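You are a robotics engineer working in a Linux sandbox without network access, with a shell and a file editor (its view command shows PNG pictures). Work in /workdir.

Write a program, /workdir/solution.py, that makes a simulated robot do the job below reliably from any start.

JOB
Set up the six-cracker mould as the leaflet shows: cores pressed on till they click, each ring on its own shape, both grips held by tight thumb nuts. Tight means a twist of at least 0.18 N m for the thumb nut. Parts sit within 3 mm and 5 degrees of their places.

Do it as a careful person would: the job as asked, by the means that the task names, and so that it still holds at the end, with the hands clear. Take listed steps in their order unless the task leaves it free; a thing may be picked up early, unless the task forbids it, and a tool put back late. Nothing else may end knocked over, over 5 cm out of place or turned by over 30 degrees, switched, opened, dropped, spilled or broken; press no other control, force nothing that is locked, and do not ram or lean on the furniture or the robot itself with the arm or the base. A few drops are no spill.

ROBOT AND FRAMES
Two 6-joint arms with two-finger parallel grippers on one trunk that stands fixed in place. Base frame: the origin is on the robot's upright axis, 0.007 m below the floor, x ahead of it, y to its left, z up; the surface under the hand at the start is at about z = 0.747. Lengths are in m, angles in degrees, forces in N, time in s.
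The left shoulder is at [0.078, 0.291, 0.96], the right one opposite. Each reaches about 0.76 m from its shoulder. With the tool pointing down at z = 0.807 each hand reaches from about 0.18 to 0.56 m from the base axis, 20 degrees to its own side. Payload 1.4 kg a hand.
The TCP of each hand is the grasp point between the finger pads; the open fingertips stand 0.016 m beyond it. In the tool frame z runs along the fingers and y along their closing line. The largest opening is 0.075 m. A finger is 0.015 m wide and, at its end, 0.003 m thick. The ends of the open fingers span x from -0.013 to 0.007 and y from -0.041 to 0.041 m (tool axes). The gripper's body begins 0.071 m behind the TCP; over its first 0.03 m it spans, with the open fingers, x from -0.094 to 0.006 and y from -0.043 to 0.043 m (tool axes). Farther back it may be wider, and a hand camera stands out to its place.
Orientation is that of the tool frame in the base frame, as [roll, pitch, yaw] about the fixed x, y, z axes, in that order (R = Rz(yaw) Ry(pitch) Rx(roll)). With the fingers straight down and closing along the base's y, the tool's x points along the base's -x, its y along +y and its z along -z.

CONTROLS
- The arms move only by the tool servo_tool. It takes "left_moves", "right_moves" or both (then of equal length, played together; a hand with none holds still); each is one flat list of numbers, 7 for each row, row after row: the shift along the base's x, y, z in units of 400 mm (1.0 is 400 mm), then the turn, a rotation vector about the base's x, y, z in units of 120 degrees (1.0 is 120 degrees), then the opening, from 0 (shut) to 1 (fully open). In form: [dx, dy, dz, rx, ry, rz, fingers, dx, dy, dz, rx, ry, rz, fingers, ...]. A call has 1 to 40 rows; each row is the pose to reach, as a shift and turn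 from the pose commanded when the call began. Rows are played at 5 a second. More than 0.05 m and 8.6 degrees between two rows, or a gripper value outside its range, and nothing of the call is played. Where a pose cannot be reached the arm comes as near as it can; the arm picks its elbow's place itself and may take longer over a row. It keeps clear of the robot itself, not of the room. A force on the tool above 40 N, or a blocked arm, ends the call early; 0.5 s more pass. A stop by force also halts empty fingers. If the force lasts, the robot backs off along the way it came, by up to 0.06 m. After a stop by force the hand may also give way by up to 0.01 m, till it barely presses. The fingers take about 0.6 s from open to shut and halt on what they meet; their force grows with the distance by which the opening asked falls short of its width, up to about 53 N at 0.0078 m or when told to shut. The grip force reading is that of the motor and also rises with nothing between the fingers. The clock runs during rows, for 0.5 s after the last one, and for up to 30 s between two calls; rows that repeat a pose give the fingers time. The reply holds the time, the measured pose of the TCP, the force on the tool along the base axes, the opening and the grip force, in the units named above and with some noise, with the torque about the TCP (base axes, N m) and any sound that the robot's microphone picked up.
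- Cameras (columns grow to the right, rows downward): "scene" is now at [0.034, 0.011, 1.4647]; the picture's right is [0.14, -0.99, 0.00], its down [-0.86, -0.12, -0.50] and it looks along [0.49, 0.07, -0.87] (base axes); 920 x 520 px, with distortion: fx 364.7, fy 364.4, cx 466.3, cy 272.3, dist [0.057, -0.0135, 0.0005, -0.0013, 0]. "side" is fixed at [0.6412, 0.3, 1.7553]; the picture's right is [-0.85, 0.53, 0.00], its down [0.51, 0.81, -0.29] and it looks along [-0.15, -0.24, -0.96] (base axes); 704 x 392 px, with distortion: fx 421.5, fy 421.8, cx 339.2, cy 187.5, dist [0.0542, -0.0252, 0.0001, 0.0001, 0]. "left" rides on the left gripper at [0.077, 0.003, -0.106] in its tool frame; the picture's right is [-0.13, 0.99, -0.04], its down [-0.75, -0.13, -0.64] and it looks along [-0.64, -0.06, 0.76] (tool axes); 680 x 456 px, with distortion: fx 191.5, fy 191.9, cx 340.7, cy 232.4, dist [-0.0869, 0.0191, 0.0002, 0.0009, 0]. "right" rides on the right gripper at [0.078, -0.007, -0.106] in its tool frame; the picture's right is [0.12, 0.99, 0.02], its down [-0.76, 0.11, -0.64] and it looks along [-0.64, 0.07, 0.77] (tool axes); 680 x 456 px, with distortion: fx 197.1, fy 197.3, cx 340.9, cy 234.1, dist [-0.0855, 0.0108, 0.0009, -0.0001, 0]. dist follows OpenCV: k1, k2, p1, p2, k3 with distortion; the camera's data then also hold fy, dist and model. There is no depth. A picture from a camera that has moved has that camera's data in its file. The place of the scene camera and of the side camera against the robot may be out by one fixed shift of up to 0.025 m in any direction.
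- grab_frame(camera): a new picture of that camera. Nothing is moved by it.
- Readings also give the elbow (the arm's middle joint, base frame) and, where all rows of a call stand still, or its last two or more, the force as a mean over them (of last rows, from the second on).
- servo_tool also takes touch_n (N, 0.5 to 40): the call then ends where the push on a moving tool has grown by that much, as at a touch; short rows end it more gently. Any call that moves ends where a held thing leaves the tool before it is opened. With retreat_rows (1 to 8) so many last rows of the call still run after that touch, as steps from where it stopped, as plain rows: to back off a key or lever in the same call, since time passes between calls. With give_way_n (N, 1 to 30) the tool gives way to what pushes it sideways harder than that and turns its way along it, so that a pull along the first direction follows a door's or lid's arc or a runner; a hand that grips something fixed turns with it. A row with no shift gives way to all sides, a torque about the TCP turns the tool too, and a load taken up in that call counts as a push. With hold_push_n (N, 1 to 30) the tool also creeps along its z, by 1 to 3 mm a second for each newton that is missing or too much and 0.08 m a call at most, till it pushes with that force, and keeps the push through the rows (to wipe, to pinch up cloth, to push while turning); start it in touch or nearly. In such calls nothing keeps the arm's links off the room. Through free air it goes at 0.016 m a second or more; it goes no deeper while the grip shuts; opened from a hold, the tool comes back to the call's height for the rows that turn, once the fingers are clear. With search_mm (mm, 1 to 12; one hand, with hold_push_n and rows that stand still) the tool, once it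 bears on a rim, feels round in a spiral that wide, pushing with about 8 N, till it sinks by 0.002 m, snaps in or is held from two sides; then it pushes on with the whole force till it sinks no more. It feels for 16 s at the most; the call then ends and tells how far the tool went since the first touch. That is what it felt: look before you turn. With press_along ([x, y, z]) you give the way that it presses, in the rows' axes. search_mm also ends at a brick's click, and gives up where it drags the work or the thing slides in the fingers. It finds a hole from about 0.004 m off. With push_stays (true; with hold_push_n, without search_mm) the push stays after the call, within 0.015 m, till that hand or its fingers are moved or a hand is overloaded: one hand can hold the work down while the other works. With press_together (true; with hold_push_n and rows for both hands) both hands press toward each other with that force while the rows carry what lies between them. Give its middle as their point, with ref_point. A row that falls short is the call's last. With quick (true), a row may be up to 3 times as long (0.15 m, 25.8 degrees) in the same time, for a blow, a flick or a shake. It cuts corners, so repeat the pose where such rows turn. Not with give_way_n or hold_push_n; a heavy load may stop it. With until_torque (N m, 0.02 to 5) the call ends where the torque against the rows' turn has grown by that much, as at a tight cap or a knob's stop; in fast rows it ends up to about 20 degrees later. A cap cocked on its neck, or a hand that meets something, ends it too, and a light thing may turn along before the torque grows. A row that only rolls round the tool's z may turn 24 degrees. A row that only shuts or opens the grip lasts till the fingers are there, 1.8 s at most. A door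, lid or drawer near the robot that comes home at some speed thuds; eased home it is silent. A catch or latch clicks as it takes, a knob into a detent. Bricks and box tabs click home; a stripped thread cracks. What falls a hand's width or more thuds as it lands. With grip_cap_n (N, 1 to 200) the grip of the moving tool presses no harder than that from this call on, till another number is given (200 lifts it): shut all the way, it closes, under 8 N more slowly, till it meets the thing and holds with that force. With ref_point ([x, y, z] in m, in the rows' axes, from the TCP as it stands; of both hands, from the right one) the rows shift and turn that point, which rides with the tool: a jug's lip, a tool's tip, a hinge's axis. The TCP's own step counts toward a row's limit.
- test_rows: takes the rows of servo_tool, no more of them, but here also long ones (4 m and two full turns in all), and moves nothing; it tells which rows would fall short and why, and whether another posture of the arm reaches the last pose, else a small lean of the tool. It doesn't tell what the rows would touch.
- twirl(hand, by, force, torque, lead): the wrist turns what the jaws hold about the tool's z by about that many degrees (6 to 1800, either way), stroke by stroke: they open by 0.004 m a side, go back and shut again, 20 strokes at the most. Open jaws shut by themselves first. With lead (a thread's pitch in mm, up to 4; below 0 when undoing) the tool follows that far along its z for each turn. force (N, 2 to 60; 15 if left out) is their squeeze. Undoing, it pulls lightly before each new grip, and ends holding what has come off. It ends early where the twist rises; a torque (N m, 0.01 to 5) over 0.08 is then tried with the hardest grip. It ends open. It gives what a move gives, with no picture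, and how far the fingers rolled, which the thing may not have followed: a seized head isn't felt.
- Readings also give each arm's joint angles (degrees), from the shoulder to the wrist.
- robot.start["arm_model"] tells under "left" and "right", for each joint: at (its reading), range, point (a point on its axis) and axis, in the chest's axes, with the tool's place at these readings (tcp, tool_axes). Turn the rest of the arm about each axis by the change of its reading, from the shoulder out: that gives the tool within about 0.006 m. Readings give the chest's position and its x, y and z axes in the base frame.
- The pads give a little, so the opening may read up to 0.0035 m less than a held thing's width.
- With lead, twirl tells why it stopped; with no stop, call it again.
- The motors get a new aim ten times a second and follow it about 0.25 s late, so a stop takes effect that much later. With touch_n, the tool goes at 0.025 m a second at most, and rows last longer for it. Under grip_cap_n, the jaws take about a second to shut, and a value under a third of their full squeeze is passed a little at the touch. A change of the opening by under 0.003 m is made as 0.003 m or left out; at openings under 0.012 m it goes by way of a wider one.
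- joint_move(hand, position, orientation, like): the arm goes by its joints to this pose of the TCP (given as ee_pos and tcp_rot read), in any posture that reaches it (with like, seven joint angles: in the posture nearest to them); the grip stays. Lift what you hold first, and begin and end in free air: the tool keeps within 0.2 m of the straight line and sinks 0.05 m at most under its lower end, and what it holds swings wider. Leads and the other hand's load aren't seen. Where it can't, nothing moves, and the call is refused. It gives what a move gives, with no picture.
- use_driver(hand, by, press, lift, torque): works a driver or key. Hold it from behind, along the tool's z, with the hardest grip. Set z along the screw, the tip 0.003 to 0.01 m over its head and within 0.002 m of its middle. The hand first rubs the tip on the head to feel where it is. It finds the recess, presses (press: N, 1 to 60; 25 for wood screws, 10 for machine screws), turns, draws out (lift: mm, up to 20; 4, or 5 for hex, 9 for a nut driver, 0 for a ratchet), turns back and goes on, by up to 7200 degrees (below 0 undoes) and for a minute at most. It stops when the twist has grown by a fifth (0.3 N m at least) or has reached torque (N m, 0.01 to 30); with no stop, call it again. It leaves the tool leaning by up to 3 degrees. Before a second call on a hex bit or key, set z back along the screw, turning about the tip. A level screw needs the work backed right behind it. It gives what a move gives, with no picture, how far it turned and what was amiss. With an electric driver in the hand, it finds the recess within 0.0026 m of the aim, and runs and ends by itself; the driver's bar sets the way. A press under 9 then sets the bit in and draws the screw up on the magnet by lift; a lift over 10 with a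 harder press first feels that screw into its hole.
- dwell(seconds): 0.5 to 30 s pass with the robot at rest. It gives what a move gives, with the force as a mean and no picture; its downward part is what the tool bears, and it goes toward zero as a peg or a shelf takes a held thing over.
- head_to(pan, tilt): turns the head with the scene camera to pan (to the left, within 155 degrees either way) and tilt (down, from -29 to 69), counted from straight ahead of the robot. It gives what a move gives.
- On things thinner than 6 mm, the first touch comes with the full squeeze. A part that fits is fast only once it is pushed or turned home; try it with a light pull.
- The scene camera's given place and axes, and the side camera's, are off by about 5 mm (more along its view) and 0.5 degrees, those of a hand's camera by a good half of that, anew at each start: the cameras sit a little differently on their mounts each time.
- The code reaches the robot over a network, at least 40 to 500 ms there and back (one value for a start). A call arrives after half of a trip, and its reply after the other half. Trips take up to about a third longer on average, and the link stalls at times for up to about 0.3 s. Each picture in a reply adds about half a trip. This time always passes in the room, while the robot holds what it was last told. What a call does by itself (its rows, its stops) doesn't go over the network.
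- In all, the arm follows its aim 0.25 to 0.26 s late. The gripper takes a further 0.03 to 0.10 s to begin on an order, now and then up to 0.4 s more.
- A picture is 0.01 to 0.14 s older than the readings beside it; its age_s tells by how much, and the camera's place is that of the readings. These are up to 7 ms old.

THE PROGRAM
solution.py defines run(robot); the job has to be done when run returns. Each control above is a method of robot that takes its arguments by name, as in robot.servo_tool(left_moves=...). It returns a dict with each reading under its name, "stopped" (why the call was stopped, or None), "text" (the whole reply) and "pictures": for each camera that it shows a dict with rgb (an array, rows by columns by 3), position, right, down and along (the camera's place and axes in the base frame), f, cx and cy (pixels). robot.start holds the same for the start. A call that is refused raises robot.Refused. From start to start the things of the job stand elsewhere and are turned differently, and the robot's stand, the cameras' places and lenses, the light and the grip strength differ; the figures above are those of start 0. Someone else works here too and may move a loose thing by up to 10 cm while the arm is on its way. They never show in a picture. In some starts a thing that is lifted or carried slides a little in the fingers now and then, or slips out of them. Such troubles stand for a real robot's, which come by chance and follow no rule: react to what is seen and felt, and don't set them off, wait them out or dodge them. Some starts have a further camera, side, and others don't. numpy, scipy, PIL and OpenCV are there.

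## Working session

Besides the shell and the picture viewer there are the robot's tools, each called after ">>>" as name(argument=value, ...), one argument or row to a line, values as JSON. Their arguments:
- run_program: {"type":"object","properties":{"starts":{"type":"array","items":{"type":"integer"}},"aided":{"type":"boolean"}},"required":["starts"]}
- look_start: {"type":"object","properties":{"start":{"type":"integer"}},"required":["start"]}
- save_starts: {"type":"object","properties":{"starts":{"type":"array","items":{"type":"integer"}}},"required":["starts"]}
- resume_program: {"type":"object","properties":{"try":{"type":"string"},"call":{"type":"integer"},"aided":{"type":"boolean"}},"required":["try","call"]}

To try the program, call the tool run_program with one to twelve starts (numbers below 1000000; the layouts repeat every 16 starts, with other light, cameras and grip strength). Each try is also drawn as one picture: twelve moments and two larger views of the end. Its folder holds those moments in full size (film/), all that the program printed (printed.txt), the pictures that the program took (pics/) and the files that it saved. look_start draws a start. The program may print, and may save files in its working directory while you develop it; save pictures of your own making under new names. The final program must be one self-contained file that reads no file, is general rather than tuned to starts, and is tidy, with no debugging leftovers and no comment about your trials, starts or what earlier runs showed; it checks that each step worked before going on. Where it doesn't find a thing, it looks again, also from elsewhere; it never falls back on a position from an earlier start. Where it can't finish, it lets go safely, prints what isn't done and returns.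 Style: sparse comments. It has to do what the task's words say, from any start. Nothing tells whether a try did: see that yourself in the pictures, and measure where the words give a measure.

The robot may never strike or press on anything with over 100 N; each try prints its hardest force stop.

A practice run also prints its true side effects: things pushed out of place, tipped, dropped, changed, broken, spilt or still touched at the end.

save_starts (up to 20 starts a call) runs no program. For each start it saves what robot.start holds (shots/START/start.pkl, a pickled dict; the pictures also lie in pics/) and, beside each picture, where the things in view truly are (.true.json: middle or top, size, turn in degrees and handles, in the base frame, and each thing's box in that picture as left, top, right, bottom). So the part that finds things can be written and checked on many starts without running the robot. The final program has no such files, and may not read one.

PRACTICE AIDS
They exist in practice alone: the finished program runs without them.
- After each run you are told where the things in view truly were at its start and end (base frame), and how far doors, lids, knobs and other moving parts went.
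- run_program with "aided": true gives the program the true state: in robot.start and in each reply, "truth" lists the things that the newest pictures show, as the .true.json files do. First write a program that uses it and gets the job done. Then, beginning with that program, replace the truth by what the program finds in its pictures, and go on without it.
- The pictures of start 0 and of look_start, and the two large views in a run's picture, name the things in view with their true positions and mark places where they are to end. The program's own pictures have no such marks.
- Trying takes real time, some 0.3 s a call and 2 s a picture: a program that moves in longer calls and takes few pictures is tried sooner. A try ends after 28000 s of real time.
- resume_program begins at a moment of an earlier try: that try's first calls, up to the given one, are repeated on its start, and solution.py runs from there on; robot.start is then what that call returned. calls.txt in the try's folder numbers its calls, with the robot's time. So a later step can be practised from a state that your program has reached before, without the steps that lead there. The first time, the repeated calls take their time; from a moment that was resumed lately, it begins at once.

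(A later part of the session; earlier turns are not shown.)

```bash
cd /workdir && wc -l dev/src/*.py
```

```text
   164 dev/src/a_geometry.py
   328 dev/src/b_vision.py
   190 dev/src/c_parts.py
   251 dev/src/d_arm.py
    79 dev/src/e_calib.py
   280 dev/src/f_bench.py
   243 dev/src/g_plan.py
   192 dev/src/h_cell.py
   313 dev/src/i_handling.py
   166 dev/src/j_job.py
  2206 total
```

```bash
cd /workdir && cat dev/src/a_geometry.py dev/src/d_arm.py
```

```text
"""Sets up the six-cracker mould: cores, rings, grips and thumb nuts, in the leaflet's order."""
import contextlib
import functools
import itertools
from collections import namedtuple

import cv2
import numpy as np
from scipy.linalg import block_diag
from scipy.ndimage import gaussian_filter1d
from scipy.optimize import least_squares
from scipy.spatial import ConvexHull
from scipy.spatial.transform import Rotation

rad, deg, norm = np.radians, np.degrees, np.linalg.norm
UP = np.array([0.0, 0.0, 1.0])


class Trouble(Exception):
    """A step did not work; it may be tried again."""


# ---------------------------------------------------------------- poses

def rot_about(axis, a):
    R, i, j = np.zeros(np.shape(a) + (3, 3)), (axis + 1) % 3, (axis + 2) % 3
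    c, s = np.cos(a), np.sin(a)
    R[..., axis, axis], R[..., i, i], R[..., j, j], R[..., j, i], R[..., i, j] = 1, c, c, s, -s
    return R


rot_x, rot_y, rot_z = (functools.partial(rot_about, axis) for axis in range(3))


def rot(vector):
    return cv2.Rodrigues(np.array(vector, float))[0]


def rotvec(R):
    return Rotation.from_matrix(R).as_rotvec()


def pose(p=(0, 0, 0), R=np.eye(3)):
    T = np.zeros(np.broadcast_shapes(np.shape(p)[:-1], R.shape[:-2]) + (4, 4))
    T[..., :3, :3], T[..., :3, 3], T[..., 3, 3] = R, p, 1
    return T


def inv(T):
    return pose(-T[:3, :3].T @ T[:3, 3], T[:3, :3].T)


def apply(T, X):
    return np.asarray(X, float) @ np.swapaxes(T[..., :3, :3], -1, -2) + (T[:3, 3] if T.ndim == 2 else T[..., None, :3, 3])


def shifted(T, d):
    return pose(T[..., :3, 3] + d, T[..., :3, :3])


def wrap(a, period=2 * np.pi):
    return (a + period / 2) % period - period / 2


def heading(a):
    return rot_z(a)[..., 0]


def mesh(*axes):
    return [values.ravel() for values in np.meshgrid(*axes)]


def angle_of(v):
    return np.arctan2(v[1], v[0])


def yaw_of(T):
    return angle_of(T[:, 0])


def tilt_of(T):
    return np.arccos(np.clip(T[2, 2], -1, 1))


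PINCH = np.array([0.001, 0, 0.008])


def hand_pose(point, azimuth, lean, roll=0.0):
    """The hand that pinches at a point: fingers leaning towards the azimuth, camera behind them. Takes arrays."""
    angles = np.stack(np.broadcast_arrays(azimuth, np.pi - lean, roll), -1)
    R = Rotation.from_euler("ZYZ", angles.reshape(-1, 3)).as_matrix().reshape(angles.shape + (3,))
    return pose(point - R @ PINCH, R)


def azimuth_of(T):
    return angle_of(T[:, 1]) - np.pi / 2


# ---------------------------------------------------------------- arm kinematics

JOINT_MIN = rad([-120, -45, 24, -87, -87, -117])
JOINT_MAX = rad([120, 115, 160, 87, 87, 117])
UPPER_ARM, FOREARM, WRIST = 0.264, np.array([-0.06, 0, 0.245]), 0.074
TOOL = np.array([0.044, 0, 0.1663])


TRUNK_CORNER = np.array([0.135, 0.402, 0.834])


def arm_root(side):
    return np.array([0.06, -0.3 * side, 0.96])


def chain(side, q):
    """Tool pose, and the axis and a point of each joint, for one or many postures."""
    q = np.moveaxis(q, -1, 0)
    R = rot_z(side * q[0])
    points = [arm_root(side)]
    axes = [side * UP] + [R[..., 1]] * 3
    for link, angle in (([0.02, 0, 0], q[1]), ([0, 0, UPPER_ARM], q[2]), (FOREARM, q[3])):
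        points.append(points[-1] + R @ link)
        R = R @ rot_y(angle)
    points += [points[-1] + WRIST * R[..., 2]] * 2
    axes.append(side * R[..., 0])
    R = R @ rot_x(side * q[4])
    axes.append(side * R[..., 2])
    R = R @ rot_z(side * q[5])
    return pose(points[-1] + R @ TOOL, R), axes, points


def forward(side, q):
    return chain(side, q)[0]


def jacobian(side, q, point):
    _, axes, points = chain(side, q)
    return np.hstack([np.cross(axes, point - points), axes]).T


def body_clearance(side, q, opening):
    """How much nearer the robot would let the hand, taken as a few balls, come to its trunk or its shoulder."""
    balls = np.array([(x, s * y, z, r) for s in (-1, 1) for x, y, z, r in (
        (0.084, 0.007, -0.137, 0.024), (-0.008, 0.004 + opening / 2, -0.027, 0.036), (-0.071, 0, -0.08, 0.046), (-0.011, 0.029, -0.088, 0.033))])
    X = apply(forward(side, q), balls[:, :3])
    trunk, off = np.maximum(abs(X) - TRUNK_CORNER - [0.017, 0.02, 0.037], 0), X - arm_root(side)
    shoulder = np.hypot(np.maximum(norm(off[..., :2], axis=-1) - 0.049, 0), np.maximum(off[..., 2] - 0.063, 0))
    return (np.minimum(norm(trunk, axis=-1), shoulder) - balls[:, 3]).min(-1)


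def inverse(side, T):
    """Elbow-up joint angles for one or many tool poses; NaN where a pose is too far."""
    x, y, z = np.moveaxis(T[..., :3, 3] - T[..., :3, :3] @ TOOL - arm_root(side), -1, 0)
    base = np.arctan2(y, x)
    c, s = np.cos(base)[..., None], np.sin(base)[..., None]
    ahead, across = c * T[..., 0, :3] + s * T[..., 1, :3], c * T[..., 1, :3] - s * T[..., 0, :3]
    pitch = np.arctan2(ahead[..., 2], T[..., 2, 2]) % (2 * np.pi)
    r, z = np.hypot(x, y) - 0.02 - WRIST * np.sin(pitch), z - WRIST * np.cos(pitch)
    fore = norm(FOREARM)
    c = (r * r + z * z - UPPER_ARM ** 2 - fore ** 2) / (2 * UPPER_ARM * fore)
    bend = np.arccos(np.where(abs(c) <= 1, c, np.nan))
    shoulder = np.arctan2(r, z) - np.arctan2(fore * np.sin(bend), UPPER_ARM + fore * c)
    elbow = bend + np.arctan2(-FOREARM[0], FOREARM[2])
    return np.stack([side * base, shoulder, elbow, pitch - shoulder - elbow, -side * np.arcsin(np.clip(across[..., 2], -1, 1)),
                     side * np.arctan2(across[..., 0], across[..., 1])], -1)


# ---------------------------------------------------------------- arms

STIFFNESS = np.array([80.0, 80, 80, 10, 10, 10])
FULL_GAP = 0.075
SLIDING_LAG = rad([0.24, 0.8, 0.2, 0.2, 0.38, 0.34])
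FINGER = np.array([(0.007, 0, 0.015), (-0.004, 0, 0.015), (0.007, 0.003, 0.015), (0.009, 0.022, -0.057),
                   (0.009, 0.023, -0.072), (0.009, 0, -0.072), (-0.06, 0, -0.07), (-0.06, 0.023, -0.07)])
PALM = np.array(list(itertools.product((0.008, -0.09), (-0.045, 0.045), (-0.068, -0.11))))
WRIST_BLOCK = np.array(list(itertools.product((-0.012, -0.075), (-0.032, 0.032), (-0.10, -0.19))))


def weight_torques(q):
    """Rough torque of gravity on the pitching joints and the wrist."""
    upper, fore, hand = q[1], q[1] + q[2], q[1] + q[2] + q[3]
    wrist = 1.3 * np.sin(hand) - 0.07 * np.cos(hand)
    elbow = wrist + 4.1 * np.sin(fore - 0.24)
    return np.array([0, elbow + 7 * np.sin(upper), elbow, wrist, 0.5 * np.sin(q[4]) * np.cos(hand), 0])


def camera_pose(picture):
    u, _, v = np.linalg.svd(np.array([picture["right"], picture["down"], picture["along"]], float).T)
    return pose(picture["position"], u @ v)


def servo(paths, may_stop=False, **options):
    """Plays a list of joint aims for each of one or two arms."""
    arms = list(paths)
    paths = {arm: np.clip(paths[arm], JOINT_MIN + 0.005, JOINT_MAX - 0.005) for arm in arms}
    for first in range(0, len(paths[arms[0]]), 40):
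        moves = {arm.name + "_moves": arm.rows(paths[arm][first:first + 40]) for arm in arms}
        reply = arms[0].robot.servo_tool(**moves, **options)
        fell_short = "out of reach" in reply["text"]
        for arm in arms:
            arm.aim = np.array(paths[arm][first:first + 40][-1])
            arm.read(reply)
            if reply["stopped"] or fell_short:
                arm.aim, arm.aim_known = arm.q.copy(), False
        if fell_short:
            raise Trouble("a move fell short")
        if reply["stopped"]:
            if not may_stop:
                raise Trouble(reply["stopped"])
            break
    return reply


class Arm:
    """One arm. Its joints are soft: aim is what they are told, q what the motors read, tool where the hand truly is."""

    def __init__(self, robot, name):
        self.robot, self.name, self.side = robot, name, {"left": -1, "right": 1}[name]
        self.errors, self.lag = np.zeros(30), SLIDING_LAG.copy()
        self.held, self.hold, self.sounds = None, None, []
        self.palette, self.mount = Palette(), None
        self.read(robot.start)
        self.first_q, self.aim, self.aim_known = self.q, self.q.copy(), False
        self.opening = self.width = FULL_GAP

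    def read(self, reply):
        def value(key):
            return np.array(reply[f"{self.name}_{key}"], float)

        q = rad(np.delete(value("joint angles"), 2) - [0, 0, 0, 0, 90, 0])
        T = pose(value("ee_pos"), Rotation.from_euler("xyz", value("tcp_rot"), degrees=True).as_matrix())
        weight = np.array([10.0, 10, 10, 1, 1, 1])
        A = np.vstack([jacobian(self.side, q, T[:3, 3]) * weight[:, None], np.eye(6)])
        self.q = q + np.linalg.lstsq(A, np.r_[weight * difference(T, forward(self.side, q)), np.zeros(6)], rcond=None)[0]
        self.gap, self.twist = float(value("finger_gap")), value("torque")[2]
        self.sounds += [line for line in reply["text"].splitlines() if line.startswith("heard")]
        if self.held:
            self.held.T = self.tool @ self.hold

    @property
    def drive(self):
        return np.clip((self.aim - self.q) / rad(0.1), -1, 1)

    @property
    def camera_mount(self):
        return twisted(self.mount, self.errors[6:12])

    @property
    def root(self):
        return arm_root(self.side) + self.errors[24:27]

    @property
    def footing(self):
        """How the arm as a whole sits off its place on the trunk."""
        return pose(self.root, rot(self.errors[27:])) @ pose(-arm_root(self.side))

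    def joint_error(self, q, drive):
        """True angles minus readings: offsets, backlash and bending under the arm's weight."""
        offset, _, backlash, bending, _ = self.errors.reshape(5, 6)
        return offset - backlash * drive + bending * weight_torques(q)

    def true_pose(self, q, drive=0):
        return self.footing @ forward(self.side, q + self.joint_error(q, drive))

    @property
    def tool(self):
        return self.true_pose(self.q, self.drive)

    def pinch_jacobian(self, q):
        q = q + self.joint_error(q, 0)
        return jacobian(self.side, q, apply(forward(self.side, q), PINCH))[:3]

    def bearing(self, point):
        return angle_of(point[:3] - self.root)

    def distance(self, point):
        return norm((point[:3] - self.root)[:2])

    def spare(self, T, opening=0.0):
        """The angle left to the nearest joint limit at each of these poses; nearness to the robot's body counts likewise."""
        q = inverse(self.side, inv(self.footing) @ T) - self.errors[:6]
        joints = (np.minimum(q - JOINT_MIN, JOINT_MAX - q) * [1, 1, 0.5, 1, 1, 1]).min(-1)
        return np.nan_to_num(np.minimum(joints, 6 * body_clearance(self.side, q, opening)), nan=-1.0)

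    def solve(self, T, drive=0):
        if self.spare(T) < rad(-2.5):
            raise Trouble("a pose is out of reach")
        q = inverse(self.side, inv(self.footing) @ T)
        return q - self.joint_error(q, drive)

    def rows(self, path):
        start = forward(self.side, self.aim)
        steps = [difference(forward(self.side, q), start) for q in path]
        return [float(x) for d in steps for x in (*d[:3] / 0.4, *deg(d[3:]) / 120, self.opening / FULL_GAP)]

    def line(self, start, end, speed=0.2, least=1):
        """Joint aims from start to end, at up to speed metres a second and easing in and out."""
        poses = [forward(self.side, q) for q in np.linspace(start, end, 9)]
        steps = np.array([difference(b, a) for a, b in zip(poses, poses[1:])])
        length = 8 * max(norm(steps[:, :3], axis=1).max(), 0.3 * norm(steps[:, 3:], axis=1).max())
        count = max(int(np.ceil(1.25 * length / (0.2 * speed))), least)
        return [start + (t - 0.25 * np.sin(2 * np.pi * t) / (2 * np.pi)) * (end - start) for t in np.arange(1, count + 1) / count]

    def reset_aim(self):
        """After a stop the aim is unknown; a joint move to where the arm stands sets it anew."""
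        if self.aim_known:
            return
        T = forward(self.side, self.q)
        try:
            reply = self.robot.joint_move(hand=self.name, position=T[:3, 3].tolist(),
                                          orientation=Rotation.from_matrix(T[:3, :3]).as_euler("xyz", degrees=True).tolist())
        except self.robot.Refused:
            return
        self.aim, self.aim_known = self.q.copy(), not reply["stopped"]
        self.read(reply)

    def swing(self, *stations):
        self.reset_aim()
        servo({self: [q for a, b in zip((self.aim,) + stations, stations) for q in self.line(a, b)]})
        self.aim_known &= abs(self.aim - self.q).max() < rad(2.2)
        if not self.aim_known: note('  DESYNC', self.robot.n, deg(self.aim - self.q).round(1))  # dev

    def descent(self, q):
        """A step of the joints that lowers the pinch straight by 3 cm with every joint turning, so that none sticks."""
        J, step, give = self.pinch_jacobian(q), rad([1.0, 2.8, 2.3, 0, 0, 2.0]), np.array([0.01, 1, 1, 100, 100, 0.01])
        return step + give * (J.T @ np.linalg.solve(J * give @ J.T, -0.03 * UP - J @ step))

    def above(self, q, height):
        for _ in range(3):
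            q = q - self.descent(q) * height / 0.09
        return q

    def land(self, T, height=0.03, free=False):
        """Comes down to a pose from straight above it, allowing for the joints' friction. free: it meets nothing there."""
        self.reset_aim()
        way = np.clip(self.descent(self.solve(T)) / (2 * self.lag), -1, 1)
        goal = self.solve(T, way)
        path = self.line(self.aim, self.above(goal, height), 0.1, 2)
        path += [self.above(goal, h) + way * self.lag for h in np.linspace(height, 0, int(height / 0.0075 + 1.5))[1:]]
        servo({self: path})
        if free:
            self.lag = np.clip(self.lag + 0.15 * way * (goal - self.q), 0.4 * SLIDING_LAG, 1.8 * SLIDING_LAG)

    def rise(self, height):
        self.reset_aim()
        way = np.clip(self.descent(self.q) / (2 * self.lag), -1, 1)
        path = [self.above(self.q, h) - way * self.lag for h in np.linspace(0, height, int(height / 0.01 + 2))[1:]]
        servo({self: self.line(self.aim, path[0]) + path[1:]})

    def pushing(self, q, force):
        """The aim at which the arm, held up at q, bears straight down with this force."""
        return q - self.pinch_jacobian(q)[2] * force / STIFFNESS

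    def bear(self, q, force, may_stop=False):
        return servo({self: self.line(self.aim, self.pushing(q, force), 0.1, 3)}, may_stop)

    def wiggle(self, T, force):
        """Bears down lightly at T while it twists the held part to and fro and pushes it round with growing force."""
        middle, path = (T @ self.hold)[:3, 3], []
        for i, size in enumerate(np.r_[np.linspace(0.2, 1, 26), 0.5, 0]):
            turn = pose(middle, rot_z(rad(3) * np.sin(np.pi * (i + 1) / 2))) @ pose(-middle)
            q = self.solve(turn @ T)
            path.append(q + self.pinch_jacobian(q).T @ (force * size * heading(0.7 * i) - 2.5 * UP) / STIFFNESS)
        servo({self: self.line(self.aim, path[0]) + path[1:]})

    def relax(self, opening=None):
        """Takes the load off what the hand touches, and then opens if told to."""
        self.reset_aim()
        servo({self: self.line(self.aim, self.q, 0.1, 2)})
        if opening:
            self.fingers(opening)

    def leading(self, T, distance, goal, direction):
        """The aim that leads the hand from T along a direction; beyond the goal it only adds to the force."""
        q = self.solve(shifted(T, min(distance, max(goal, 0)) * direction))
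        return q + self.pinch_jacobian(q).T @ (direction * 500 * max(distance - max(goal, 0), 0) + UP) / STIFFNESS

    def tracing(self, poses, force=0):
        """Aims that lead the hand through these poses against its friction."""
        qs = np.array([self.solve(T) for T in poses])
        ways = np.clip(np.gradient(qs, axis=0) / rad(0.1), -1, 1)
        path = [self.pushing(q, force) + way * self.lag for q, way in zip(qs, ways)]
        return self.line(self.aim, path[0]) + path[1:]

    def fingers(self, opening, force=200):
        self.opening = float(np.clip(opening, 0, FULL_GAP))
        servo({self: [self.aim] * 3}, grip_cap_n=force)

    @property
    def gripping(self):
        return self.gap > 0.0004 and abs(self.gap + 0.001 - self.width) < 0.0035

    def clasp(self, width, force=200):
        """Shuts the fingers and tells whether they met something of this width."""
        self.width = width
        self.fingers(0, force)
        return self.gripping

    def shoot(self):
        picture = self.robot.grab_frame(camera=self.name)["pictures"][self.name]
        if self.mount is None:
            self.mount = inv(forward(self.side, self.q)) @ camera_pose(picture)
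        return picture, self.q, self.drive, self.gap

    def view(self, picture, q, drive, gap):
        tool = self.true_pose(q, drive)
        view = View(picture, tool @ self.camera_mount, self.palette)
        view.tool = tool
        for side in (-1, 1):
            view.hide(apply(tool, (FINGER + [0, gap / 2, 0]) * [1, side, 1]), 2)
        for block in (PALM, WRIST_BLOCK):
            view.hide(apply(tool, block), 4)
        return view

    def look(self):
        return self.view(*self.shoot())
```

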